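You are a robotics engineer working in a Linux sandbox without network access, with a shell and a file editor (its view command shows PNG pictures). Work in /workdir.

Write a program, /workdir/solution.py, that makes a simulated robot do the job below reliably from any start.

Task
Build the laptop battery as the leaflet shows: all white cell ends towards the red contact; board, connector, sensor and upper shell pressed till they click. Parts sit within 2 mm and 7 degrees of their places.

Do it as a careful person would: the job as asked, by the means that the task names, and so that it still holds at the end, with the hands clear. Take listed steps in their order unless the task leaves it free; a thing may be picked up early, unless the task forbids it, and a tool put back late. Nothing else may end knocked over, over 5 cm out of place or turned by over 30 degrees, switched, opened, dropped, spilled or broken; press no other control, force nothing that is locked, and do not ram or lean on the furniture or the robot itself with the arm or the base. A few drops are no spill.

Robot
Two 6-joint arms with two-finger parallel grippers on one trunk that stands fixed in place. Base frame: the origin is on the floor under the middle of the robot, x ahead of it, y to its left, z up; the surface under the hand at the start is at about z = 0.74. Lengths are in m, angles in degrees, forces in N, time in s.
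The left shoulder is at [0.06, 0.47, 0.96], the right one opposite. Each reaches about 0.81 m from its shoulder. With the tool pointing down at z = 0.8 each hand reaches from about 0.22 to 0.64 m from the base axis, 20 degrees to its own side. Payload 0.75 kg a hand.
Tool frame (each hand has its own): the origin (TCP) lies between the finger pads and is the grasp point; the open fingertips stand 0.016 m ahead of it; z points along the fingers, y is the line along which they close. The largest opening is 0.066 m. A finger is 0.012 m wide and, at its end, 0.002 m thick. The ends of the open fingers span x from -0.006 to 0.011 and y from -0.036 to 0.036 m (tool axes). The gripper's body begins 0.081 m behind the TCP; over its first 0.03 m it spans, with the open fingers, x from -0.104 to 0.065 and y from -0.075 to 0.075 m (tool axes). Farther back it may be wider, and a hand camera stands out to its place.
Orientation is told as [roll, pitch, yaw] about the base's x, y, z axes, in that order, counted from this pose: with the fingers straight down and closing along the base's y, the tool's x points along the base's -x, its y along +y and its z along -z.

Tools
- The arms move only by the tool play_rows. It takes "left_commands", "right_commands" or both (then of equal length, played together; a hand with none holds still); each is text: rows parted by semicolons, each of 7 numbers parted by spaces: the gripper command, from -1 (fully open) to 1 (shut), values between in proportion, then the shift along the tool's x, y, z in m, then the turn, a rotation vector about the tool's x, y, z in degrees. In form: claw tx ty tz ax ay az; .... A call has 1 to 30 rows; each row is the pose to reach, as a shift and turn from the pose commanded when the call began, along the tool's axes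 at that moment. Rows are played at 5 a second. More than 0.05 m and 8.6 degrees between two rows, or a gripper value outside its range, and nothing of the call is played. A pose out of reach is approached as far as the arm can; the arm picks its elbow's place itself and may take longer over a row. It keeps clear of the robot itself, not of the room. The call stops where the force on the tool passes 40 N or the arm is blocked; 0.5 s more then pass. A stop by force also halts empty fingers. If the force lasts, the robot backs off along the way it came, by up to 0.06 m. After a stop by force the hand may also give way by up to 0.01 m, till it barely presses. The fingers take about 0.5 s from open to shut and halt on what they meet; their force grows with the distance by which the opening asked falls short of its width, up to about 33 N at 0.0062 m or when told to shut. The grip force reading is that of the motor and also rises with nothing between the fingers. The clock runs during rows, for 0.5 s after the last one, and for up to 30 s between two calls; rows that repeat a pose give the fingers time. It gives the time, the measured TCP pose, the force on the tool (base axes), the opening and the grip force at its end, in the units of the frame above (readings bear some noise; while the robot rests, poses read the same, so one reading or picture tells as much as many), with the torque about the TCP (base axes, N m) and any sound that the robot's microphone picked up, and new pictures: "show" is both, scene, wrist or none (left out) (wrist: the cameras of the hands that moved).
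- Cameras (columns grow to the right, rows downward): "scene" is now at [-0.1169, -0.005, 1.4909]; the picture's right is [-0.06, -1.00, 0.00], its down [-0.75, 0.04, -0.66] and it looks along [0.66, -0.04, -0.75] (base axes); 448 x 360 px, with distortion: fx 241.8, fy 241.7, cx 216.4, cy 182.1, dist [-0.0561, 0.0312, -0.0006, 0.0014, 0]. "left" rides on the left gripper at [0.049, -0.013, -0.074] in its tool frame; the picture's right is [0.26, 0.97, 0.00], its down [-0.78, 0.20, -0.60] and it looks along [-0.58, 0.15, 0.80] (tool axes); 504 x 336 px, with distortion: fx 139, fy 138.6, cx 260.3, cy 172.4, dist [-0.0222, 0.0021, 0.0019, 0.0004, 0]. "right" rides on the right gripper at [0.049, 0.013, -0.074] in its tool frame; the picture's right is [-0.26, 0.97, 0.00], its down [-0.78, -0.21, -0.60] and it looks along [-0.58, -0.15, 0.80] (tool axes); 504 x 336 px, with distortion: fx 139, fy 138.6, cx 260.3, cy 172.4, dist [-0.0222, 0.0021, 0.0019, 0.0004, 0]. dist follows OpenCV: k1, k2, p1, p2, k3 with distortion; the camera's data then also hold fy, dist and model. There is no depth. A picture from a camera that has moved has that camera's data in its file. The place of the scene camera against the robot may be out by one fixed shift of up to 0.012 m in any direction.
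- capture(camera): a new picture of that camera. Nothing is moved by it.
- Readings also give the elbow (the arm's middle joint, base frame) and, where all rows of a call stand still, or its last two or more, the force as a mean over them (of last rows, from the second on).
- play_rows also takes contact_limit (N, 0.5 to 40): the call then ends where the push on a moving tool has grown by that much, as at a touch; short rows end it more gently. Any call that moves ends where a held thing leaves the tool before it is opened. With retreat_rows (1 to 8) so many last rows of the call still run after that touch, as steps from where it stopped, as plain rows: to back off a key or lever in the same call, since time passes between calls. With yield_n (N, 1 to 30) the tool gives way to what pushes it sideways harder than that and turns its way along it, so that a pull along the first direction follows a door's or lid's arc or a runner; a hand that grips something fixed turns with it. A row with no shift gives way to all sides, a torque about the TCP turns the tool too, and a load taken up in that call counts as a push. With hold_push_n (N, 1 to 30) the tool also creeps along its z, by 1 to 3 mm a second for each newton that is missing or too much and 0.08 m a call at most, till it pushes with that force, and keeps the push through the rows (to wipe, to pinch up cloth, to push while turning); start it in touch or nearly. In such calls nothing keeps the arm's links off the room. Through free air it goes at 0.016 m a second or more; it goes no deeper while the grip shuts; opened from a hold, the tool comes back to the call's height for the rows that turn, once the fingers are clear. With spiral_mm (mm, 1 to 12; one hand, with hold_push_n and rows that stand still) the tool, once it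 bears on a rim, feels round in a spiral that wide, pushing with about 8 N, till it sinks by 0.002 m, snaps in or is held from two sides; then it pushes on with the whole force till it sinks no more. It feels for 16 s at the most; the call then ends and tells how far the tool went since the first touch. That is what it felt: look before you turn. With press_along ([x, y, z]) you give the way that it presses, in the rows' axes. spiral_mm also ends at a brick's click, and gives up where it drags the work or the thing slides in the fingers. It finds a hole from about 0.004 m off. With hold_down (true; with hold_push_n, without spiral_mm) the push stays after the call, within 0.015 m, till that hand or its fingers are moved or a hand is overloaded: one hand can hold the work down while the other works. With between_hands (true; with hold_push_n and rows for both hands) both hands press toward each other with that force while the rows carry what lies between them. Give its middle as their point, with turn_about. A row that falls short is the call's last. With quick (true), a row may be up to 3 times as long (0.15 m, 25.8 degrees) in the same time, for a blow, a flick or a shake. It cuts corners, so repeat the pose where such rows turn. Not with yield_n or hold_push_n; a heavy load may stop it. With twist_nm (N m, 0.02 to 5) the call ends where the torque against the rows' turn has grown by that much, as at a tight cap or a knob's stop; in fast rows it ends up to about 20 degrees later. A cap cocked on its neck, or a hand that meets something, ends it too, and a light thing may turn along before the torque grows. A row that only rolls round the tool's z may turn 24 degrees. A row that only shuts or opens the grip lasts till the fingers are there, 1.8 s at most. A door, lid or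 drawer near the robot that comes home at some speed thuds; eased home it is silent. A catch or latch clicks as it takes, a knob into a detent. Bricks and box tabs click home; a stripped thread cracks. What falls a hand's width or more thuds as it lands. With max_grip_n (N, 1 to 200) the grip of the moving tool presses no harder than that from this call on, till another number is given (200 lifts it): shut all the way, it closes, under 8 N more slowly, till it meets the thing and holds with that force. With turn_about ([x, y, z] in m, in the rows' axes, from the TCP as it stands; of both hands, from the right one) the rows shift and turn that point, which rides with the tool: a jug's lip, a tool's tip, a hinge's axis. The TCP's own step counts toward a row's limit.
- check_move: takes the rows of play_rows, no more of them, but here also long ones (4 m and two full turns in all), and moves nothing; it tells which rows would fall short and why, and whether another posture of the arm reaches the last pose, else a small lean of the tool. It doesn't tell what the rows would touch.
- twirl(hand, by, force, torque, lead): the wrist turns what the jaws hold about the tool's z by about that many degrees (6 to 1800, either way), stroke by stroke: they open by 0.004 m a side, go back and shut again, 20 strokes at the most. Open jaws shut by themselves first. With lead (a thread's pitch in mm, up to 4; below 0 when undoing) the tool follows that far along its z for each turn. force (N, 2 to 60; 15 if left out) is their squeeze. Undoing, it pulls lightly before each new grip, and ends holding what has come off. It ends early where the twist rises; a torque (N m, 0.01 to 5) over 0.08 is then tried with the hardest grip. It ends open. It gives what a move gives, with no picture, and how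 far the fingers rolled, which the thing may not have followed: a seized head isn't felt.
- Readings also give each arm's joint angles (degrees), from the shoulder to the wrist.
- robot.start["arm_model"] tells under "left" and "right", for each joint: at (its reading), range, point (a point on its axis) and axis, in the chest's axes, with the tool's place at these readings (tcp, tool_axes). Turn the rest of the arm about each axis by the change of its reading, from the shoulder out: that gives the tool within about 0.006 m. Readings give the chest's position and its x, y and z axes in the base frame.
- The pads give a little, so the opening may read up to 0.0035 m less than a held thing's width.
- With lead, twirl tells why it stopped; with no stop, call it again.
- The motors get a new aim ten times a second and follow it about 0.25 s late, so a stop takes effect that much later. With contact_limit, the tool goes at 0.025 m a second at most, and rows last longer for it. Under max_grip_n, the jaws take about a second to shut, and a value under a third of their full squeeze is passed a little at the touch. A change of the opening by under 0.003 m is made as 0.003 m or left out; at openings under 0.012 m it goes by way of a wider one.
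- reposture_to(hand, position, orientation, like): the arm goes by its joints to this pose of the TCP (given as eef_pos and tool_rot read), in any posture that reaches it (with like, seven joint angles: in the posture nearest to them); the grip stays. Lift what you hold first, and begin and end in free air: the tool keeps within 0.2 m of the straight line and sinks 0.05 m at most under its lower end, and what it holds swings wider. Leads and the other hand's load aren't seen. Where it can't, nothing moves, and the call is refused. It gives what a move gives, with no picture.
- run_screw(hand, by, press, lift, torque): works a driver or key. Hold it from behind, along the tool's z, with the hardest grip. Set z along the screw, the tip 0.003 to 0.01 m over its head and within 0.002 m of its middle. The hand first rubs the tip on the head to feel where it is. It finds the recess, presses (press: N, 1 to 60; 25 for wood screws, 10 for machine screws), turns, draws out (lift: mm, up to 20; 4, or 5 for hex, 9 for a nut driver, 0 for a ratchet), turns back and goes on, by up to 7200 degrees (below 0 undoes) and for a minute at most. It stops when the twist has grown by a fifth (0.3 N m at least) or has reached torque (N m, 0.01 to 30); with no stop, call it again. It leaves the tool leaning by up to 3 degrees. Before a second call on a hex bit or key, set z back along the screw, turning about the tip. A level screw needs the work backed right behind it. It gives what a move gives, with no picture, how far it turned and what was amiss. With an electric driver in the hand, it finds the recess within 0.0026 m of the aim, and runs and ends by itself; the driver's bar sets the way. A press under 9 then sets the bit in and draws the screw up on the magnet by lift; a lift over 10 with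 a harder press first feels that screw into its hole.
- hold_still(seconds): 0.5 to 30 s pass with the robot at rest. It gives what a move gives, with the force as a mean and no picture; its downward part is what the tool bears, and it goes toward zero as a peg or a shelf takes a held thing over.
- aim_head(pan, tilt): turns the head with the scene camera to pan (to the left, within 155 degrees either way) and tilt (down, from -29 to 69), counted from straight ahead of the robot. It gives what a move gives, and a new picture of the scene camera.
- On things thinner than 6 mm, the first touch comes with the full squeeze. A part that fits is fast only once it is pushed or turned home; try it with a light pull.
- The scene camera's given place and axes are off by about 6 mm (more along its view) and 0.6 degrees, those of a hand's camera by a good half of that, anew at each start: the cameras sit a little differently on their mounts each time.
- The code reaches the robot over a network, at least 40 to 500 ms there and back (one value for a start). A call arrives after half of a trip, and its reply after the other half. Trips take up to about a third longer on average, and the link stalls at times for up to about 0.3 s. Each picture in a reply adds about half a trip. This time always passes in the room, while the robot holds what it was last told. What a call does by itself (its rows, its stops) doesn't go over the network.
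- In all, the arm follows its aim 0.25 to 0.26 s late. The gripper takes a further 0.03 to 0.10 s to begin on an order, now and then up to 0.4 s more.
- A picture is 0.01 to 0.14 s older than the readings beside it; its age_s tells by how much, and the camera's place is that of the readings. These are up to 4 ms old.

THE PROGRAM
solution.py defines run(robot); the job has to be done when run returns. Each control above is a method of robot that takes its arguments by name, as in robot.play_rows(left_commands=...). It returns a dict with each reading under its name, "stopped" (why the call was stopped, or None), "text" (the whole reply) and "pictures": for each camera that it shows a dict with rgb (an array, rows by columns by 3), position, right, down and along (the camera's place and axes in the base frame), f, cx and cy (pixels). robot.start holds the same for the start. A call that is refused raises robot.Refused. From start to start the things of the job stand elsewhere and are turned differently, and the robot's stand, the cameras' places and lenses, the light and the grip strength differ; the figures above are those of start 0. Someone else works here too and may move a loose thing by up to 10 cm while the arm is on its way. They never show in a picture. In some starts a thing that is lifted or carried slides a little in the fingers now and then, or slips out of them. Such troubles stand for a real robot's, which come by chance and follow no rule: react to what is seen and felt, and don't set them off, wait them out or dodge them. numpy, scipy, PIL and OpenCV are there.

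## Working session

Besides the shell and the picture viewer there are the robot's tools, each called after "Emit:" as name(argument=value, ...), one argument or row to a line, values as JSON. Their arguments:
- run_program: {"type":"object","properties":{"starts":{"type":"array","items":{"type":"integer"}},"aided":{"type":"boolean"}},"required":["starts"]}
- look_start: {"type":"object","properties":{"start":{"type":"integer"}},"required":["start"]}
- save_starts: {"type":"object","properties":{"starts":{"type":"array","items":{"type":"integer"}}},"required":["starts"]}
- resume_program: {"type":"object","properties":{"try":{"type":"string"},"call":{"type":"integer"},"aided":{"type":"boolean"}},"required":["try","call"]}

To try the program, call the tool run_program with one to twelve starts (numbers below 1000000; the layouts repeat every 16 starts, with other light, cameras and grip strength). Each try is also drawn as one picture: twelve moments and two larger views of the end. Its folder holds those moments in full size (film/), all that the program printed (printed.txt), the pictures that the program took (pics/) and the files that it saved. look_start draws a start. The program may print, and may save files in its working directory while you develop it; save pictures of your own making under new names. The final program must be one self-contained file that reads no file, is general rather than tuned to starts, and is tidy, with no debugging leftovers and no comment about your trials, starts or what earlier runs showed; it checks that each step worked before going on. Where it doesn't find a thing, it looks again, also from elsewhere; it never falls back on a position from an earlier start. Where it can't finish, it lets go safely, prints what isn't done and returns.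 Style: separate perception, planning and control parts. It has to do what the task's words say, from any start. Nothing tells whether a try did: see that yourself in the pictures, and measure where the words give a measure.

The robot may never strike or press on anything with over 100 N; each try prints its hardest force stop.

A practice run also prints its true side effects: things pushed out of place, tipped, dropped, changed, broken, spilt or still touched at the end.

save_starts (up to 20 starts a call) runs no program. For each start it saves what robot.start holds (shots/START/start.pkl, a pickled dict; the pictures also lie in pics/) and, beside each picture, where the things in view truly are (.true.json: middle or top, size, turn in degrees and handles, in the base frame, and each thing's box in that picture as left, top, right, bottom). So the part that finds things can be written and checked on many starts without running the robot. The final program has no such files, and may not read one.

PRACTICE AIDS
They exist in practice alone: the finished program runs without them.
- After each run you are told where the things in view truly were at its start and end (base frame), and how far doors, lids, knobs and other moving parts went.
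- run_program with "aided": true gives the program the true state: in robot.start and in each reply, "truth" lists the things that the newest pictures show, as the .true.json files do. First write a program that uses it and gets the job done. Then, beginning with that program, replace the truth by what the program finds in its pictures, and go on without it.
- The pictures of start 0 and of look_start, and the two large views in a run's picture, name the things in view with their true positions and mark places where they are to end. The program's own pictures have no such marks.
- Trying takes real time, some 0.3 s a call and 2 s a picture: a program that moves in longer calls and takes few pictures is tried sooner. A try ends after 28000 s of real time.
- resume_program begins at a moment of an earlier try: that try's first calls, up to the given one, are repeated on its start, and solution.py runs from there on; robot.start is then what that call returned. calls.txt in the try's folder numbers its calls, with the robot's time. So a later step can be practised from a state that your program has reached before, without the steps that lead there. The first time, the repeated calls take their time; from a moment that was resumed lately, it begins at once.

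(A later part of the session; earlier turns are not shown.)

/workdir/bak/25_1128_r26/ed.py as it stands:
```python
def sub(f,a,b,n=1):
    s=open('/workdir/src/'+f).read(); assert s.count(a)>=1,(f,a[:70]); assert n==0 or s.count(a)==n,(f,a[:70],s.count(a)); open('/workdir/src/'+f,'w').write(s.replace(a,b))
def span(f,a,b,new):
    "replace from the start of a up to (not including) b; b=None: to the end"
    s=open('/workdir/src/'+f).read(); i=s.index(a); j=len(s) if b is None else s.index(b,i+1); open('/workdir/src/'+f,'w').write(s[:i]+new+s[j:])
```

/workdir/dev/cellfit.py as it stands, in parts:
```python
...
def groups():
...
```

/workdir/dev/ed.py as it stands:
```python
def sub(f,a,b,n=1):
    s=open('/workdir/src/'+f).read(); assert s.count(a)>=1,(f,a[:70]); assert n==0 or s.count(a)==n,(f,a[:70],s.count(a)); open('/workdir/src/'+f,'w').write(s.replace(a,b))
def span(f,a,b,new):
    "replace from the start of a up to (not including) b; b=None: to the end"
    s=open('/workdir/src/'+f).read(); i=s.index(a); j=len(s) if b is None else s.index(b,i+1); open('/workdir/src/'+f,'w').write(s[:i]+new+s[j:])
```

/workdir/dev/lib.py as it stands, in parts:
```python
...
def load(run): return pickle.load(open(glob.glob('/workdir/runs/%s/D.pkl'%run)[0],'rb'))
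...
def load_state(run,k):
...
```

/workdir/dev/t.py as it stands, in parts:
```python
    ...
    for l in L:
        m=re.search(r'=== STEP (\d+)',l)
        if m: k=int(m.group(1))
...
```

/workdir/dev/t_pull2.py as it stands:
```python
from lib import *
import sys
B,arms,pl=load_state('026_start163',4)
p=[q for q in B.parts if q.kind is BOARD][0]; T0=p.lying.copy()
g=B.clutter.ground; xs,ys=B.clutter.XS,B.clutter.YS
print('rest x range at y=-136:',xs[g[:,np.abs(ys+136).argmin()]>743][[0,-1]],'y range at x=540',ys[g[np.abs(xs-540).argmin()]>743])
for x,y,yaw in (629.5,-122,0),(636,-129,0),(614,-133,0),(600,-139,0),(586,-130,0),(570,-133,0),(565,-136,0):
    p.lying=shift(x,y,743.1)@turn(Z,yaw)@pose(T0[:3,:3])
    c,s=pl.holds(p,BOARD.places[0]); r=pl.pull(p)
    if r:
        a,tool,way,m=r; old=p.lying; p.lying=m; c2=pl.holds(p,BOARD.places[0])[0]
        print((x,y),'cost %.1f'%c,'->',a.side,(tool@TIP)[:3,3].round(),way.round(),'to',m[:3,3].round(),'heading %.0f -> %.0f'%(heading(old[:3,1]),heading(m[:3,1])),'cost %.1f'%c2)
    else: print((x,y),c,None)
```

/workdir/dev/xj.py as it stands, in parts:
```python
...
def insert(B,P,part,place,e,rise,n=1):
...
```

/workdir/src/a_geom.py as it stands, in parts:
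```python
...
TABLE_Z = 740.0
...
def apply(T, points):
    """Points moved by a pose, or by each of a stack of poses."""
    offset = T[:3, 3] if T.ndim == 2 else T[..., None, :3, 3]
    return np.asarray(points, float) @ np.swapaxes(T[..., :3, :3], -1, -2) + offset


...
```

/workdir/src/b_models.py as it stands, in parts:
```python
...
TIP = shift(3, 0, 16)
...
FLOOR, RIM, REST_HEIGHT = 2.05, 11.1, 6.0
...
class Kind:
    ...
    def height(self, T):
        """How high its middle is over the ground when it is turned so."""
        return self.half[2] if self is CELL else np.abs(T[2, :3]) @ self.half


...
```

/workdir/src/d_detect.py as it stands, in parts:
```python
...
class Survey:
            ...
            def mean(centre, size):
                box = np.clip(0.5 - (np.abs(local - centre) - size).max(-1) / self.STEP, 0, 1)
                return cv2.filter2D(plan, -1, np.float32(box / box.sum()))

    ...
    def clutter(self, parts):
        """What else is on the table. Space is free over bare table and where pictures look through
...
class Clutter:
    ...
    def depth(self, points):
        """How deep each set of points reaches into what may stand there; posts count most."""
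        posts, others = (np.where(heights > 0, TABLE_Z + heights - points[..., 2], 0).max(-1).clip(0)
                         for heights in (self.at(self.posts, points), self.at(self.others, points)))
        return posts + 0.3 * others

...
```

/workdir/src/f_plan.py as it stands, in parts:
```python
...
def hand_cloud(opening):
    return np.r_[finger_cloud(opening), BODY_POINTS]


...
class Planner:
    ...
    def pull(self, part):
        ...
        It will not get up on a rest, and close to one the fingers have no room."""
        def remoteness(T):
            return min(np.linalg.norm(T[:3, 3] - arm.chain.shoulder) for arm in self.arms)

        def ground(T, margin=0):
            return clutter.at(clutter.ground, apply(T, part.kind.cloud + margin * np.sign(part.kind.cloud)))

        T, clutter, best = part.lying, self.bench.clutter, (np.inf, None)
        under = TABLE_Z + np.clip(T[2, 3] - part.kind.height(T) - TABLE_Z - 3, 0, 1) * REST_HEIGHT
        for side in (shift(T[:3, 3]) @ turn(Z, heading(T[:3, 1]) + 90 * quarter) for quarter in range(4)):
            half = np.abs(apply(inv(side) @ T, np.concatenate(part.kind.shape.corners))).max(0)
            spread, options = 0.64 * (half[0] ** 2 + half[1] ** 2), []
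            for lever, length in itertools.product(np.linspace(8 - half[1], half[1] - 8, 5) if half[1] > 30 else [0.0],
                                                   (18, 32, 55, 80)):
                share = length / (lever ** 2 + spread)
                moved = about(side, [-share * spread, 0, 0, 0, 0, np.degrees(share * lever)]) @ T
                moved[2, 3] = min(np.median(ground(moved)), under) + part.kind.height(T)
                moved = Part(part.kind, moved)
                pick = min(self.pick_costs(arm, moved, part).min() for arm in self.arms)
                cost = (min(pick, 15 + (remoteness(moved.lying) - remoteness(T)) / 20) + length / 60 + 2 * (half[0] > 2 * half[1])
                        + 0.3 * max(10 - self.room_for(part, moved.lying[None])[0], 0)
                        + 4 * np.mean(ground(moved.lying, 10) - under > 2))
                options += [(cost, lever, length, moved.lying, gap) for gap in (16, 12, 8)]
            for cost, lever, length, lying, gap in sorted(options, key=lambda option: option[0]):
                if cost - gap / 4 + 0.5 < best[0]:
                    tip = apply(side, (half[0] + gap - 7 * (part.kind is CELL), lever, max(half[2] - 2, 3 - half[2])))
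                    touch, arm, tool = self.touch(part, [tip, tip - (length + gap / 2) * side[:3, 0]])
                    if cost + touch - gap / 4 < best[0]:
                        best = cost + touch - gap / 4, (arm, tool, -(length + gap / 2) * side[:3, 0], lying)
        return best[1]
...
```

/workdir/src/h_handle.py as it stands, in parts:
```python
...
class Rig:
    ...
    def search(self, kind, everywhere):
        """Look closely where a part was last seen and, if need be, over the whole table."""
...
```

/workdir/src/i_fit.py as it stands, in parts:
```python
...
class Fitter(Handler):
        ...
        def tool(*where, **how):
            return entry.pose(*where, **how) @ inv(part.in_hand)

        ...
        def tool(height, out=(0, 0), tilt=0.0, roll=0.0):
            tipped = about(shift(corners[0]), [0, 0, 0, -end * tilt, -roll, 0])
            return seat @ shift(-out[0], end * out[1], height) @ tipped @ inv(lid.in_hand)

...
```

```bash
cd /workdir && python3 - <<'E'
import sys; sys.path.insert(0,'dev')
from ed import *
sub('f_plan.py', "under = TABLE_Z + np.clip(T[2, 3] - part.kind.height(T) - TABLE_Z - 3, 0, 1) * REST_HEIGHT", "under = TABLE_Z + REST_HEIGHT * (T[2, 3] - part.kind.height(T) > TABLE_Z + 3.5)")
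sub('f_plan.py', "+ 4 * np.mean(ground(moved.lying, 10) - under > 2))", "+ 0.8 * max(ground(moved.lying, 6).max() - under, 0))")
E
dev/py dev/t_pull2.py; sed -n '/STEP 4/,/STEP 5/p' runs/026_start178/log.txt | grep "plan\|TROUBLE\|pull\|gap\|at the" | cut -c1-110;  grep -h "] pull " -B1 -A12 runs/026_start187/log.txt | grep "plan\|TROUBLE\|pull\|gap\|at the"| cut -c1-110
```

```text
rest x range at y=-136: [344. 584.] y range at x=540 [-192. -186. -180. -174. -168. -162. -156. -150. -144. -138. -132. -126. -120. -114. -108. -102.  -96.  -90.  234.  240.  246.  252.  258.  264.  270.  276.  282.  288.  294.  300.  306.  312.]
(629.5, -122) cost inf -> right [ 659. -161.  744.] [-26.  -3.  -0.] to [ 621. -123.  743.] heading -84 -> -97 cost 9.7
(636, -129) cost inf -> right [ 665. -168.  744.] [-40.  -4.  -0.] to [ 621. -131.  743.] heading -84 -> -107 cost 7.6
(614, -133) cost inf -> right [585. -94. 744.] [40.  4. -0.] to [ 629. -131.  743.] heading -84 -> -107 cost 9.1
(600, -139) cost 8.7 -> right [ 573. -121.  744.] [63.  7. -0.] to [ 643. -134.  743.] heading -84 -> -116 cost 8.4
(586, -130) cost 15.4 -> right [ 559. -112.  744.] [88.  9. -0.] to [ 649. -123.  743.] heading -84 -> -130 cost 5.6
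(570, -133) cost 12.0 -> right [ 543. -115.  744.] [88.  9. -0.] to [ 633. -126.  743.] heading -84 -> -130 cost 4.7
(565, -136) cost 13.1 -> right [ 538. -118.  744.] [63.  7. -0.] to [ 608. -131.  743.] heading -84 -> -116 cost 5.8
[131 317] plan control board 6.8 (right,False) (left,True) [520.8 -423.5 743.1]
[133 326] TROUBLE the right arm was stopped
[136 330] plan control board 6.6 (right,False) (left,True) [525.0 -427.4 743.2]
[137 334] TROUBLE the right arm was stopped
[140 338] plan control board 8.5 (right,False) (left,True) (right,True) [525.0 -427.4 743.2]
[142 344] TROUBLE the right arm was stopped
[145 348] plan control board 11.6 (right,False) (left,True) [525.5 -429.0 742.0]
[148 358] TROUBLE the right arm was stopped
[151 363] plan control board 12.7 (right,False) (left,True) [524.6 -427.6 742.8]
[151 363] pull right [479.2 -392.5 756.1] [0.0 -0.6 -0.8] [75.9 44.6 -0.0]
[156 384] pulled [1.0 1.3 3.9]
[160 389] plan control board 8.6 (right,False) (left,True) (right,True) [568.8 -412.6 743.8]
[165 401] at the grasp right [-0.2 -0.2 -0.3]
[166 403] gap 17.5 of 18.0
[167 405] plan control board 5.7 (right,False) (left,True) (right,True) [566.3 -414.7 765.4]
[178 429] at the grasp left [-0.5 -1.2 -0.5]
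[179 431] gap 17.5 of 18.0
[183 439] plan control board 3.8 (left,False) (right,True) [415.5 -40.6 843.7]
[190 456] at the grasp right [-0.2 -0.3 -1.1]
[191 458] gap 4.0 of 6.2
[195 465] plan control board 2.2 (right,False) [395.3 5.2 839.0]
[210 494] regripped gap 4.0 [0.3 -1.3 -1.6]
[237 577] plan control board 6.5 (right,False) (left,True) [617.6 -147.4 748.2]
[237 577] pull right [593.8 -135.9 766.7] [0.5 0.3 -0.8] [26.7 -29.8 -0.0]
[239 584] plan control board 6.3 (right,False) (left,True) [625.6 -148.5 747.5]
[239 584] pull right [588.8 -140.5 767.1] [0.4 0.2 -0.9] [17.2 -36.1 -0.0]
[244 598] pulled [-6.1 11.1 2.9]
[262 637] plan control board 7.1 (right,False) (left,True) [630.5 -158.0 746.2]
[262 637] pull right [576.4 -165.3 764.7] [0.2 0.1 -1.0] [14.4 -21.6 -0.0]
[270 655] pulled [-10.8 8.0 -5.3]
[668 1536] plan upper battery shell inf None [648.0 15.0 747.5]
[668 1536] pull left [674.6 120.4 762.1] [0.7 -0.2 -0.7] [-86.0 0.0 -0.0]
```

```bash
cd /workdir && cat dev/stops.py; sed -n '/def load_state/,/^def /p' dev/lib.py; grep -c STOPPED runs/02[1-6]*/log.txt | grep -v ":0" | tr '\n' ' '
```

```text
from lib import *
import re
for d in sorted(glob.glob('/workdir/runs/%s*'%sys.argv[1])):
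    C=pickle.load(open(d+'/calls.pkl','rb')); ts=[c[5] for c in C]; print(d); seen=[]
    for l in open(d+'/log.txt'):
        if 'STOPPED' in l:
            n,t=map(int,re.match(r'\[(\d+) (\d+)',l).groups()); c=C[np.argmin(abs(np.array(ts)-t))]
            ch=Chain([60,470*(1 if c[0]=='left' else -1),960]); T=ch.forward(c[2]); p=(T@TIP)[:3,3]
            if any(np.linalg.norm(p-s)<25 for s in seen): continue
            seen.append(p); print(n,t,c[0],p.round(),T[:3,2].round(2),T[:3,0].round(2),c[2].round(),re.sub(r'.*hand\): ','',l)[:50].strip())
def load_state(run,k):
    S=pickle.load(open(glob.glob('/workdir/runs/%s*/st/%d.pkl'%(run,k))[0],'rb')); B=Bench(); B.shell,B.play=S['shell'],S['play']
    B.clutter=Clutter.__new__(Clutter); B.clutter.__dict__.update(S['clutter'])
    for d in S['parts']:
        p=Part(KINDS[d['kind']],d['lying']); p.__dict__.update(d,kind=p.kind); p.place=None if d['place'] is None else p.kind.places[d['place']]; B.parts.append(p)
    arms=[FakeArm('left'),FakeArm('right')]
    arms[1].other,arms[0].other=arms
    for a,d in zip(arms,S['arms']): a.calibration.x,a.calibration.P,a.calibration.q=d['cal']; a.mount=d['mount']
    return B,arms,Planner(B,arms)
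def trace_case(*a): pass
runs/021_start114/log.txt:1 runs/021_start121/log.txt:1 runs/021_start122/log.txt:1 runs/021_start123/log.txt:1 runs/022_start117/log.txt:1 runs/022_start130/log.txt:1 runs/022_start138/log.txt:1 runs/023_start120/log.txt:2 runs/023_start124/log.txt:1 runs/023_start126/log.txt:1 runs/023_start127/log.txt:3 runs/023_start129/log.txt:1 runs/023_start155/log.txt:3 runs/024_start145/log.txt:1 runs/025_start148/log.txt:1 runs/026_start153/log.txt:1 runs/026_start154/log.txt:3 runs/026_start158/log.txt:3 runs/026_start163/log.txt:2 runs/026_start178/log.txt:4 
```

```bash
cd /workdir && cat > dev/stops2.py <<'E'
from lib import *
import re
for d in sorted(glob.glob('/workdir/runs/%s*'%sys.argv[1])):
    if not os.path.exists(d+'/calls.pkl'): continue
    C=pickle.load(open(d+'/calls.pkl','rb')); ts=[c[5] for c in C]; step=0; prev=''
    for l in open(d+'/log.txt'):
        m=re.search(r'=== STEP (\d+)',l)
        if m: step=int(m.group(1))
        if 'STOPPED' in l:
            n,t=map(int,re.match(r'\[(\d+) (\d+)',l).groups()); k=np.argmin(abs(np.array(ts)-t)); c=C[k]
            B,arms,pl=load_state(os.path.basename(d),step); a=arms[c[0]!='left']; T=a.calibration.tool(c[2])
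            pts=apply(T,hand_cloud(30))
            why=re.sub(r'.*hand\): ','',l); f=re.search(r'at (\d+) N',why)
            print(d[14:].replace('_start',' '),'s%d'%step,t,c[0][0],(T@TIP)[:3,3].round(),'elbow %.0f'%c[2][2],'depth %.0f %.0f'%(B.clutter.depth(pts),B.clutter.depth(pts-20*Z)),(f.group(1)+'N') if f else why[:30],re.search(r'row \d+',l).group(0) if 'row' in l else '','|',prev[:40])
        elif 'fit' not in l and 'truth' not in l: prev=l.split('] ',1)[1].strip()
E
dev/py dev/stops2.py 02[1-6]
```

```text
021 114 s4 586 r [393. -37. 854.] elbow 102 depth 0 0 the held thing left the tool;  row 7 | TROUBLE the fingers have not got the con
021 121 s4 468 l [505.  45. 759.] elbow 41 depth 0 0 40N row 2 | press 22 reads 30 [-1.6 1.4 -2.0]
021 122 s4 589 l [375.  21. 843.] elbow 103 depth 0 0 the held thing left the tool;  row 1 | at the grasp left [-0.4 -1.4 -0.1]
021 123 s9 900 r [393.   6. 772.] elbow 40 depth 0 0 the held thing left the tool;  row 6 | gap 16.7 of 18.0
022 117 s11 942 l [646. 158. 779.] elbow 38 depth 1 7 the held thing left the tool;  row 3 | gap 14.2 of 18.0
022 130 s4 356 r [ 544. -427.  789.] elbow 81 depth 0 4 40N row 3 | plan control board 5.9 (right,False) (le
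022 138 s12 1188 r [449. -40. 769.] elbow 52 depth 0 0 the held thing left the tool;  row 6 | gap 16.8 of 18.0
023 120 s12 984 l [615. 218. 766.] elbow 55 depth 48 69 the held thing left the tool;  row 6 | gap 16.8 of 18.0
023 120 s12 1037 l [618. 223. 768.] elbow 58 depth 57 83 the held thing left the tool;  row 6 | gap 16.8 of 18.0
023 124 s12 1106 l [652. 165. 770.] elbow 44 depth 15 21 the held thing left the tool;  row 5 | gap 16.8 of 18.0
023 126 s10 1087 l [296. 159. 809.] elbow 109 depth 0 0 the held thing left the tool;  row 4 | plan battery cell 0.4 (left,False) [281.
023 127 s7 1230 l [463. 199. 809.] elbow 84 depth 0 0 the held thing left the tool;  row 10 | plan battery cell 0.6 (left,False) [458.
023 127 s10 1383 l [601. 315. 767.] elbow 40 depth 27 48 the held thing left the tool;  row 3 | gap 15.2 of 18.0
023 127 s10 1429 l [321.  94. 806.] elbow 95 depth 0 0 the held thing left the tool;  row 5 | plan battery cell 0.8 (left,False) [314.
023 129 s9 1022 l [329. 256. 781.] elbow 120 depth 0 0 the held thing left the tool;  row 3 | gap 15.6 of 18.0
023 155 s5 655 r [509.  -6. 762.] elbow 36 depth 0 0 40N row 2 | press 20 reads 27 [-2.6 -0.6 -0.8]
023 155 s12 1189 l [740. 355. 777.] elbow 43 depth 22 42 40N row 6 | plan battery cell 25.8 (left,False) (rig
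023 155 s12 1202 l [704. 357. 746.] elbow 53 depth 67 93 40N row 3 | plan battery cell 26.2 (left,False) (rig
024 145 s5 836 r [468.  -6. 752.] elbow 37 depth 0 0 40N row 2 | press 24 reads 26 [-0.1 -0.8 -1.6]
025 148 s4 482 r [ 558. -146.  780.] elbow 33 depth 17 23 40N row 5 | plan control board 9.8 (right,False) (le
026 153 s9 1017 r [393. -40. 768.] elbow 60 depth 0 0 the held thing left the tool;  row 5 | gap 16.8 of 18.0
026 154 s4 505 r [348. -59. 810.] elbow 69 depth 3 28 the held thing left the tool;  row 6 | plan control board 3.1 (right,False) (le
026 154 s4 575 r [337.  -4. 811.] elbow 65 depth 5 11 the held thing left the tool;  row 6 | plan control board 3.0 (right,False) (le
026 154 s5 959 l [533.   9. 762.] elbow 30 depth 0 0 40N row 2 | press 10 reads 18 [-0.8 0.3 -4.4]
026 158 s9 940 l [354. 256. 766.] elbow 114 depth 0 0 the held thing left the tool;  row 5 | gap 16.6 of 18.0
026 158 s10 1034 l [276. 347. 769.] elbow 139 depth 0 0 the held thing left the tool;  row 6 | gap 16.6 of 18.0
026 158 s10 1102 l [368. 245. 809.] elbow 106 depth 0 0 the held thing left the tool;  row 5 | plan battery cell 2.4 (left,False) [363.
026 163 s4 505 r [ 595. -184.  794.] elbow 56 depth 0 0 41N row 3 | plan control board 5.8 (right,False) (le
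026 163 s4 708 r [ 587. -182.  794.] elbow 60 depth 0 0 40N row 3 | plan control board 11.1 (right,False) (l
026 178 s4 326 r [ 546. -463.  778.] elbow 81 depth 63 89 48N row 4 | plan control board 6.8 (right,False) (le
026 178 s4 334 r [ 534. -466.  805.] elbow 77 depth 8 24 57N row 16 | plan control board 6.6 (right,False) (le
026 178 s4 344 r [ 551. -479.  794.] elbow 82 depth 42 68 47N row 3 | plan control board 8.5 (right,False) (le
026 178 s4 358 r [ 544. -429.  789.] elbow 80 depth 0 19 40N row 4 | plan control board 11.6 (right,False) (l
```

```bash
cd /workdir && wc -l src/*.py dev/trace.py && cat src/g_arm.py
```

```text
   178 src/a_geom.py
   178 src/b_models.py
   275 src/c_fit.py
   282 src/d_detect.py
   339 src/d_find.py
   144 src/e_kin.py
   483 src/f_plan.py
   150 src/g_arm.py
   294 src/h_handle.py
   265 src/i_fit.py
   138 src/j_job.py
    85 dev/trace.py
  2811 total
# ======================================================================================
# Control of one arm
# ======================================================================================

class Trouble(Exception):
    """A step did not go as planned."""


class Ear:
    """A catch snaps as it takes and pops as it lets go. Counts those that hold."""

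    def __init__(self):
        self.caught, self.clicked, self.popped_at = 0, False, np.zeros(3)

    def hear(self, text, spot):
        for sound in re.findall("snap|click|pop", " ".join(re.findall("heard.*", text))):
            self.clicked = sound != "pop"
            self.caught += 1 if self.clicked else -1
            self.popped_at = self.popped_at if self.clicked else spot


class Arm:
    """Moves one arm so that its tool truly gets where it is wanted, and takes its pictures."""

    def __init__(self, robot, side, ear):
        self.robot, self.ear, self.side, self.sign = robot, ear, side, 1 if side == "left" else -1
        shoulder = np.add(robot.start["chest position"], robot.start["arm_model"][side]["point"][1])
        self.chain = Chain(1000 * shoulder)
        self.calibration, self.lag = Calibration(self.chain), Lag()
        self.way, self.opening, self.command = np.zeros(6), OPEN, None
        self.gain, self.mishaps, self.other = 1.0, [], None
        self.read(robot.start)
        self.mount = inv(self.told) @ View(robot.start["pictures"][side]).told

    def read(self, reply):
        turned = Rotation.from_euler("xyz", reply[self.side + "_tool_rot"], degrees=True).as_matrix()
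        self.told = pose(turned, 1000 * np.array(reply[self.side + "_eef_pos"])) @ DOWN
        self.q = self.chain.inverse(self.told)
        self.gap = 1000 * reply[self.side + "_finger_gap"]
        self.force = np.linalg.norm(reply[self.side + "_wrist_force"])
        self.calibration.move_to(self.q)
        self.ear.hear(reply["text"], self.told[:3, 3])
        self.reply = reply

    @property
    def tool(self):
        return self.calibration.tool(self.q)

    def solids(self):
        return fingers(self.tool, self.gap) + [(BODY, self.tool)]

    def anchor(self):
        """Rows count from the commanded pose, which is known only after a move to a given pose."""
        for _ in range(4):
            command = self.chain.forward(self.chain.limited(self.q + self.lag.expected(self.q, np.zeros(6))))
            angles = Rotation.from_matrix((command @ DOWN)[:3, :3]).as_euler("xyz", degrees=True)
            try:
                self.read(self.robot.reposture_to(hand=self.side, position=command[:3, 3] / 1000, orientation=angles,
                                                  like=self.reply[self.side + "_joint angles"]))
                self.command, self.way = command, np.zeros(6)
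                return
            except self.robot.Refused:
                note("ANCHOR REFUSED")  #dev
                self.play([shift((10, 0, 12) @ self.told[:3, :3])])
        raise Trouble("the %s arm cannot get free" % self.side)

    def play(self, steps, **extra):
        rows = ";".join("%.4f %.6f %.6f %.6f %.4f %.4f %.4f" % (1 - 2 * self.opening / OPEN, *v[:3] / 1000, *v[3:])
                        for v in map(to_vector, steps))
        try:
            self.read(self.robot.play_rows(**{self.side + "_commands": rows}, **extra))
        except self.robot.Refused as refusal:
            raise Trouble("a move of the %s arm was refused: %s" % (self.side, refusal))

    def commands(self, postures):
        """Commanded poses, near enough to each other, that make up for sag and friction."""
        poses, last = [self.command], self.q
        for q in postures:
            self.way = np.where(abs(q - last) > 0.04, np.sign(q - last), self.way)
            goal = self.chain.limited(q + self.lag.expected(q, self.way))
            poses += between(poses[-1], self.chain.forward(goal), 48, 8.4)
            last = q
        return poses[1:]

    def run(self, postures, rest=1, free=True, show=False):
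        """Pass through joint postures. In free air, the rest of the lag is learnt."""
        if self.command is None:
            self.anchor()
        start, poses = self.q, self.commands(postures)
        poses += [poses[-1] if poses else self.command] * (rest + show)
        while poses:
            now, poses = poses[:20], poses[20:]
            self.play(inv(self.command) @ now, **{"show": "wrist"} if show and not poses else {})
            self.command = now[-1]
            trace_call(self, free)  #dev
            stopped = self.reply["stopped"]
            if stopped:
                self.other.command, self.other.gap = None, 1000 * self.reply[self.other.side + "_finger_gap"]
            if stopped or "out of reach" in self.reply["text"]:
                self.command, free = None, False
                if len(postures) and (stopped or poses or distance(self.told, now[-1])[0] > 25):
                    self.mishaps.append(self.tool)
                    raise Trouble("the %s arm was stopped" % self.side)
        if free and len(postures):
            self.lag.learn(self.q, self.way, self.chain.inverse(self.command) - self.q, abs(self.q - start).max())
        return self.view() if show else None

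    def view(self):
        picture = self.reply["pictures"].get(self.side) or self.robot.capture(camera=self.side)["pictures"][self.side]
        view = View(picture, self.gain)
        view.arm, view.q, view.gap = self, self.q, self.gap
        trace_view(view)  #dev
        return self.place(view)

    def place(self, view):
        """Give one of this arm's pictures its pose, by what is now known of the arm."""
        self.calibration.move_to(view.q)
        view.tool = self.calibration.tool(view.q)
        view.pose = view.tool @ self.mount
        return view

    def move(self, goal, step=30.0, **how):
        return self.run(self.calibration.posture(np.array(between(self.tool, goal, step))), **how)

    def bear(self, goal, force, rows=2, **how):
        """Aim for a pose and, as far as something is in the way, push on it with a force."""
        q = self.calibration.posture(goal)
        start = self.q if self.command is None else self.chain.inverse(self.command) - self.lag.expected(self.q, self.way)
        end = q + self.chain.give(q, force)
        return self.run(start + np.linspace(0, 1, rows + 1)[1:, None] * (end - start), free=False, **how)

    def relax(self):
        """Stay in place and push on nothing."""
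        self.way = np.zeros(6)
        self.run([self.q], free=False)

    def miss(self, goal, point=TIP):
        """From where a point of the tool is to where it would be at the goal."""
        return (goal @ point)[:3, 3] - (self.tool @ point)[:3, 3]

    def settle(self, goal, tolerance=0.8, point=TIP, tries=4, free=True):
        """The joints stick and slip, so a pose is approached again until it is met."""
        for _ in range(tries):
            if np.linalg.norm(self.miss(goal, point) / tolerance) < 1:
                return
            self.move(goal, free=free)

    def grip(self, opening, rest=3, show=False):
        self.opening = opening
        return self.run([], rest, show=show)
```

```bash
cd /workdir && cat src/h_handle.py
```

```text
# ======================================================================================
# Control: looking round, and handling parts
# ======================================================================================

class Rig:
    """Both arms and the bench, with the moves through free air and the looks at the table."""

    def __init__(self, robot):
        self.robot, self.bench, self.ear = robot, Bench(), Ear()
        self.arms = [Arm(robot, side, self.ear) for side in ("left", "right")]
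        self.arms[1].other, self.arms[0].other = self.arms
        self.planner = Planner(self.bench, self.arms)

    def travel(self, arm, goal, **how):
        return arm.run(self.planner.route(arm, goal), **how)

    @staticmethod
    def parked(arm):
        return pointing([300, 380 * arm.sign, 1000], -30 * arm.sign)

    def park(self, arm):
        if distance(arm.tool, self.parked(arm))[0] > 40:
            self.travel(arm, self.parked(arm))

    def make_way(self, arm):
        self.park(arm.other)

    def scene(self):
        return View(self.robot.capture(camera="scene")["pictures"]["scene"])

    def get_ready(self):
        """Find the lower shell, learn how the hands and their cameras truly sit, and find the parts."""
        bench = self.bench
        for arm in self.arms:
            self.park(arm)
        scene = self.scene()
        score, bench.shell = find_shell(scene)
        for pan in 0, 25, -25:
            if score < 0.6:
                scene = View(self.robot.aim_head(pan=pan, tilt=52)["pictures"]["scene"])
                score, bench.shell = find_shell(scene)
        if score < 0.6:
            raise Trouble("the lower shell is not to be seen")
        scene.rgb *= table_gain(scene, bench.shell)
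        views = []
        for arm in self.arms:
            wide = self.look_over(arm)
            arm.gain = np.median([table_gain(view, bench.shell) for view in wide], 0)
            for view in wide:
                view.rgb *= arm.gain
            views += wide + self.calibrate(arm)
            self.park(arm)
        bench.take_stock([view.arm.place(view) for view in views] + [scene], KINDS, True)

    def look_over(self, arm):
        spots = (320, 400), (480, 400), (470, 170), (320, 90)
        return [self.travel(arm, pointing([x, y * arm.sign, 950]), show=True) for x, y in spots]

    def calibrate(self, arm):
        views = []
        for seed in range(3):
            fresh = []
            for goal, opening in zip(self.planner.sights(arm, seed), (OPEN, OPEN, 36, OPEN, 36)):
                arm.opening = opening
                fresh.append(self.travel(arm, goal, show=True))
            calibrate_camera(arm, fresh[:4])
            views = fresh + views
            if self.bench.calibrate(arm, views) < 0.25:
                note("calibrated", arm.side, arm.calibration.x[:15])  #dev
                return views
        raise Trouble("the %s hand's camera does not make out the lower shell" % arm.side)

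    def search(self, kind, everywhere):
        """Look closely where a part was last seen and, if need be, over the whole table."""
        bench, views, spots = self.bench, [], self.bench.last_seen.get(kind, [])[:1]
        for arm in self.arms:
            goals = [goal for spot in spots for goal in self.planner.closer_sights(arm, spot)]
            if goals or everywhere or not spots:
                self.make_way(arm)
                arm.opening = OPEN
                views += [self.travel(arm, goal, show=True) for goal in goals]
                views += self.look_over(arm) if everywhere or not spots else []
                self.park(arm)
        scene = self.scene()
        scene.rgb *= table_gain(scene, bench.shell)
        bench.take_stock(views + [scene], [kind], not everywhere and not spots)

    def look_at_shell(self, count=0):
        """Pictures of the lower shell from close by; the hands take turns at it, the nearer one first."""
        arm, views = self.arms[(count + int(self.bench.shell[1, 3] < 0)) % 2], []
        self.make_way(arm)
        arm.opening = OPEN
        for goal in self.planner.sights(arm, count)[1:4]:
            views.append(self.travel(arm, goal, show=True))
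            self.bench.register(views[-1])
        return views

    def inspect(self):
        """Strike off the seated parts that are not to be seen from any side, and tell whether all are there."""
        missing = [part for part in self.bench.parts if part.place is not None and part.kind not in CONTACTS]
        for count in range(4):
            missing = missing and self.bench.unseen(missing, self.look_at_shell(count))
        for part in missing:
            self.bench.lose(part)
        return not missing


class Handler:
    """Picks parts up, passes them on and sets them down. A step ends early, with nothing amiss,
    where a closer look shows that it has to be planned anew."""

    ROUGH, NEAR = np.array([6, 6, 4, 5, 5, 7.0]), np.array([2, 2, 2, 1.5, 1.5, 2])
    SLIPPED = np.array([1.5, 0.3, 1.0, 2, 3.5, 1.2])

    def __init__(self, rig):
        self.rig, self.bench, self.planner = rig, rig.bench, rig.planner

    def watch(self, part, view, spread=SLIPPED):
        """See that a part is still in the hand, and how."""
        if part.dropped:
            raise Trouble("the %s has slipped out" % part.kind.name)
        self.bench.locate_held(part, view, spread)

    def sight(self, part, views, spread):
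        if not self.bench.locate(part, views, spread):
            self.bench.lose(part)
            raise Trouble("the %s is not where it was seen" % part.kind.name)

    def close_on(self, part, grasp):
        """The last of the way to a part, and the grip."""
        arm, goal = grasp.arm, part.lying @ grasp.tool
        part.tries, part.shaky = part.tries + 1, True
        arm.settle(drawn_back(goal, 11), 1.0)
        arm.move(goal, 5, free=False)
        arm.settle(goal, 1.2, tries=2, free=False)
        miss = arm.miss(goal)
        note("at the grasp", arm.side, miss)  #dev
        if np.linalg.norm(miss) > 4.5:
            arm.mishaps += [goal] if np.linalg.norm(miss) > 8 and not part.holder else []
            raise Trouble("the fingers do not get to the %s" % part.kind.name)
        if miss[2] < -0.8 and not part.holder:
            arm.relax()
        arm.grip(0, 5)
        note("gap %.1f of %.1f" % (arm.gap, grasp.width))  #dev
        if not max(0.45 * grasp.width, grasp.width - 4) < arm.gap < grasp.width + 0.5:
            raise Trouble("the fingers have not got the %s" % part.kind.name)
        part.grasped(arm, grasp.width)

    def look_for_pins(self, part, arm):
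        """Look at the connector from the side till it is plain which edge has the pins."""
        for goal in self.planner.side_sights(arm, part):
            if part.undecided:
                arm.opening = OPEN
                self.sight(part, [self.rig.travel(arm, goal, show=True)], self.ROUGH)

    def come_to(self, part, grasp):
        """Bring the open fingers up to a part, and tell whether the grasp still fits it."""
        arm, planned = grasp.arm, part.lying
        if part.kind is CONNECTOR and part.undecided:
            self.look_for_pins(part, arm)
            if distance(planned, part.lying)[1] > 25:
                return False
        arm.opening = max(spread_for(grasp.width), 30)
        views = [self.rig.travel(arm, drawn_back(part.lying @ grasp.tool, 45), show=True)]
        self.sight(part, views, self.ROUGH)
        tips = apply(part.lying @ grasp.tool, finger_cloud(arm.opening))
        for other in self.bench.parts:
            if other is not part and other.place is None and clearance(tips, [(other.kind.solid, other.lying)]) < 8:
                self.bench.locate(other, views, self.ROUGH / 2)
        if distance(planned, part.lying)[1] > 25 or np.isinf(
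                self.planner.stand_cost(arm, part.lying @ grasp.tool[None], spread_for(grasp.width), part, 0.3)[0]):
            return False
        arm.opening, planned = spread_for(grasp.width), part.lying
        views.append(arm.move(drawn_back(planned @ grasp.tool, 15), 15, show=True))
        self.sight(part, views, self.NEAR)
        return distance(planned, part.lying)[1] < 25

    def pick(self, part, grasp):
        if part.tries > 4:
            self.bench.lose(part)
            raise Trouble("the %s cannot be picked up" % part.kind.name)
        part.tries += 1
        self.planner.tried.append(part.lying @ grasp.tool)
        self.rig.make_way(grasp.arm)
        if self.come_to(part, grasp):
            self.close_on(part, grasp)
        self.planner.tried.pop()
        if part.holder and self.bench.in_shell(part) and not self.draw_out(part, 10):
            self.let_go(part)
            raise Trouble("the %s is stuck in the lower shell" % part.kind.name)
        if part.holder:
            self.watch(part, grasp.arm.move(shift(0, 0, 24) @ grasp.arm.tool, 8, show=True))

    def draw_out(self, part, rise):
        """Lift a part straight off the light lower shell. If that is seen to come along, lower it and
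        lift in another way. False if the part does not come free."""
        arm, shell = part.holder, self.bench.shell
        arm.relax()
        start, middle = arm.tool, pose(shell[:3, :3], part.pose[:3, 3])
        if rise < 1.5 or part.kind in (CELL, LID):
            return True
        for pitch, yaw in (0, 0), (0, 2), (0, -2), (6, 0), (-6, 0):
            lifted = about(middle, [0, 0, rise, pitch, 0, yaw]) @ start
            if not self.bench.shell_lifted(arm.bear(lifted, 0.2 * shell[:3, 0], 4, show=True)):
                return True
            note("CAME ALONG", pitch, yaw)  #dev
            arm.move(start, 2, free=False)
        return False

    def hand_over(self, part, giving, taking):
        giver, taker, planned = giving.arm, taking.arm, part.in_hand
        self.rig.park(taker)
        self.watch(part, self.rig.travel(giver, self.planner.meeting(giving, taking) @ giving.tool, show=True))
        if np.greater(distance(planned, part.in_hand), (3, 8)).any():
            return
        part.lying, taker.opening = part.pose, max(spread_for(taking.width), 30)
        self.rig.travel(taker, drawn_back(part.lying @ taking.tool, 70))
        views = []
        for way, spread in (38, [2.5, 3, 1, 1.5, 1.5, 1.5]), (13, [1.5, 1.5, 0.6, 1.2, 1.2, 1.2]):
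            views.append(taker.move(drawn_back(part.lying @ taking.tool, way), 15, show=True))
            self.bench.locate_offered(part, views, spread)
            if distance(planned, part.in_hand)[1] > 45:
                return taker.move(drawn_back(taker.tool, 60))
            taker.opening = spread_for(taking.width)
        part.regrasps += 1
        self.close_on(part, taking)
        giver.grip(spread_for(giving.width))
        giver.move(drawn_back(giver.tool, 55), 12)
        self.rig.park(giver)
        self.watch(part, taker.grip(0, 0, show=True))

    def let_go(self, part):
        """Ease off without lifting, open the fingers, draw them off and see where the part stays."""
        arm = part.holder
        if part.kind is CELL:
            arm.relax()
        else:
            arm.bear(arm.tool, -1.5 * Z, 1)
        part.released()
        arm.grip(loosened(part.kind, part.width))
        arm.move(drawn_back(arm.tool, 12), 4, free=False)
        arm.opening = max(arm.opening, 30)
        return arm.move(drawn_back(arm.tool, 16), 8, show=True)

    def set_down(self, part, taking=None):
        arm = part.holder
        spot = self.planner.stopover(part, Grasp(arm, inv(part.in_hand), part.width), taking)[1]
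        if spot is None:
            raise Trouble("there is no room for the %s" % part.kind.name)
        self.rig.make_way(arm)
        self.watch(part, self.rig.travel(arm, shift(0, 0, 22) @ spot @ inv(part.in_hand), show=True))
        spot = min((spot @ twin for twin in part.kind.twins), key=lambda T: distance(T, part.pose)[1])
        arm.move(shift(0, 0, 4) @ spot @ inv(part.in_hand), 8)
        arm.bear(spot @ inv(part.in_hand), -2.5 * Z, 4)
        part.regrasps += 1
        self.sight(part, [self.let_go(part)], self.NEAR)

    def touch(self, arm, tool):
        """Bring shut fingertips down on something, and give the pose in which they bear on it."""
        arm.settle(shift(0, 0, 7) @ tool, 1.0)
        for depth in 1.5, 4, 7:
            arm.move(shift(0, 0, -depth) @ tool, 3, free=False)
            if arm.miss(shift(0, 0, -depth) @ tool)[2] < -1.2:
                break
        return arm.tool

    def lift_off(self, arm):
        arm.relax()
        arm.move(shift(0, 0, 14) @ arm.tool, 5, free=False)
        arm.opening = 36
        return arm.move(drawn_back(arm.tool, 20), 10, show=True)

    def pull_nearer(self, part):
        """Hook the fingertips behind a part that is too far away to be gripped, and draw it nearer."""
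        plan = self.planner.pull(part)
        if not plan:
            self.bench.lose(part)
            raise Trouble("the %s is out of reach" % part.kind.name)
        arm, tool, way, moved = plan
        note("pull", arm.side, tool[:3, 3], tool[:3, 2], way)  #dev
        self.rig.make_way(arm)
        planned, arm.opening = part.lying, 36
        self.sight(part, [self.rig.travel(arm, drawn_back(shift(0, 0, 12) @ tool, 35), show=True)], self.ROUGH)
        if np.greater(distance(planned, part.lying), (8, 10)).any():
            return
        tool, arm.opening = part.lying @ inv(planned) @ tool, 0
        arm.move(shift(0, 0, 12) @ tool, 12)
        arm.settle(shift(0, 0, 9) @ tool, 1.5)
        arm.move(shift(0, 0, -3) @ tool, 3, free=False)
        arm.bear(shift(way - 4 * Z) @ tool, unit(way) - 0.5 * Z, 18)
        note("pulled", arm.miss(shift(way) @ tool))  #dev
        part.lying, part.tries = moved, 0
        arm.move(shift(-4 * unit(way)) @ arm.tool, 2, free=False)
        self.sight(part, [self.lift_off(arm)], 1.5 * self.ROUGH)
```

```bash
cd /workdir && cat src/j_job.py
```

```text
# ======================================================================================
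# The job
# ======================================================================================

class Job:
    """Takes the steps of the leaflet in their order, each till its part is seen in place."""

    MOVES, SEARCHES, DEAR = 24, 4, 12.0

    def __init__(self, robot):
        self.rig = Rig(robot)
        self.bench, self.planner, self.hands = self.rig.bench, self.rig.planner, Fitter(self.rig)
        self.steps = [(kind, place) for kind in KINDS for place in kind.places]

    def done(self, place):
        return any(part.place is place for part in self.bench.parts)

    def loose(self, kind):
        return [part for part in self.bench.parts if part.kind is kind and part.place is None]

    def fill(self, kind, place):
        searches = pulls = 0
        self.rig.ear.clicked = False
        for _ in range(self.MOVES):
            trace_move(self)  #dev
            try:
                parts = self.loose(kind)
                held = [part for part in parts if part.holder]
                started = [part for part in parts if not part.holder and self.hands.is_started(part, place)]
                if not parts:
                    searches += 1
                    if searches > self.SEARCHES:
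                        return
                    self.rig.search(kind, searches > 1)
                elif started:
                    self.hands.press_home(started[0], place)
                else:
                    near = [part for part in parts if np.abs(self.bench.offset(part, place)).max() < 40]
                    plans = [(*self.planner.holds(part, place), part) for part in held or near or parts]
                    cost, series, part = min(plans, key=lambda plan: plan[0])
                    note("plan", kind.name, "%.1f" % cost, series and [(g.arm.side, g.in_air) for g in series], part.pose[:3, 3])  #dev
                    awkward = (cost > self.DEAR or part.tries > 3 and kind not in CONTACTS) and kind is not CELL and not self.bench.in_shell(part)
                    if not held and (series is None or awkward and pulls < 3):
                        pulls += 1
                        self.hands.pull_nearer(part)
                    else:
                        self.advance(part, place, series)
            except Trouble as trouble:
                note("TROUBLE", trouble)  #dev
                self.recover()
            if self.done(place):
                return

    def advance(self, part, place, series):
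        if not part.holder:
            self.hands.pick(part, series[0])
        elif series is None:
            self.hands.set_down(part)
        elif len(series) == 1:
            self.hands.put_in(part, place)
        elif series[1].in_air:
            self.hands.hand_over(part, *series[:2])
        else:
            self.hands.set_down(part, series[1])

    def recover(self):
        """After trouble: notice what has been dropped, and get the hands clear of things, empty ones first."""
        for part in [part for part in self.bench.parts if part.holder and part.dropped]:
            self.bench.lose(part)
        holders = [part.holder for part in self.bench.parts]
        for arm in sorted(self.rig.arms, key=lambda arm: arm in holders):
            try:
                if arm in holders:
                    arm.move(shift(0, 0, 20) @ arm.tool, 5, free=False)
                elif distance(arm.tool, self.rig.parked(arm))[0] > 40:
                    arm.grip(min(arm.gap + 8, OPEN) if arm.gap > SHUT and arm.opening == 0 else arm.opening)
                    arm.move(drawn_back(arm.tool, 40), 8, free=False)
            except Trouble:
                pass

    def mend(self):
        """If a catch has been heard to let go, press again on the parts that have one, the nearest first."""
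        ear, parts = self.rig.ear, [part for part in self.bench.parts if part.kind.catch and part.place is not None]
        spots = [(part, along) for part in parts for along in ((0, -30, 30) if part.kind is BOARD else (0,))]
        spots.sort(key=lambda spot: np.linalg.norm(apply(spot[0].lying, spot[1] * Y) - ear.popped_at))
        for part, along in spots:
            if ear.caught < len(parts):
                note("MEND", part.kind.name, along)  #dev
                ear.clicked = False
                try:
                    self.hands.press_on(part, along)
                except Trouble:
                    self.recover()
                self.bench.seat_part(part, part.place)
        ear.caught = len(parts)

    def work(self):
        """Before the upper shell hides them, it is seen that all the parts are still in their places."""
        self.rig.get_ready()
        for _ in range(3):
            self.take_steps(self.steps[:-1])
            if self.rig.inspect():
                return self.take_steps(self.steps[-1:])
        raise Trouble("the parts do not stay in their places")

    def take_steps(self, steps):
        for kind, place in steps:
            if not self.done(place):
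                trace_step(self, kind, place)  #dev
                self.fill(kind, place)
                if not self.done(place):
                    raise Trouble("the %s could not be fitted" % kind.name)
                self.mend()

    def clear_away(self):
        """Set down what is still held, and take the hands away."""
        for _ in range(3):
            try:
                for part in [part for part in self.bench.parts if part.holder]:
                    self.hands.set_down(part)
                for arm in self.rig.arms:
                    self.rig.park(arm)
                return
            except Trouble:
                self.recover()


def run(robot):
    job = Job(robot)
    trace_start(job)  #dev
    try:
        job.work()
    except Trouble as trouble:
        print("Stopped: %s." % trouble)
    job.clear_away()
    left = [kind.name for kind, place in job.steps if not job.done(place)]
    print("Not done: %s." % ", ".join(left) if left else "The battery is built.")
    trace_end()  #dev
```

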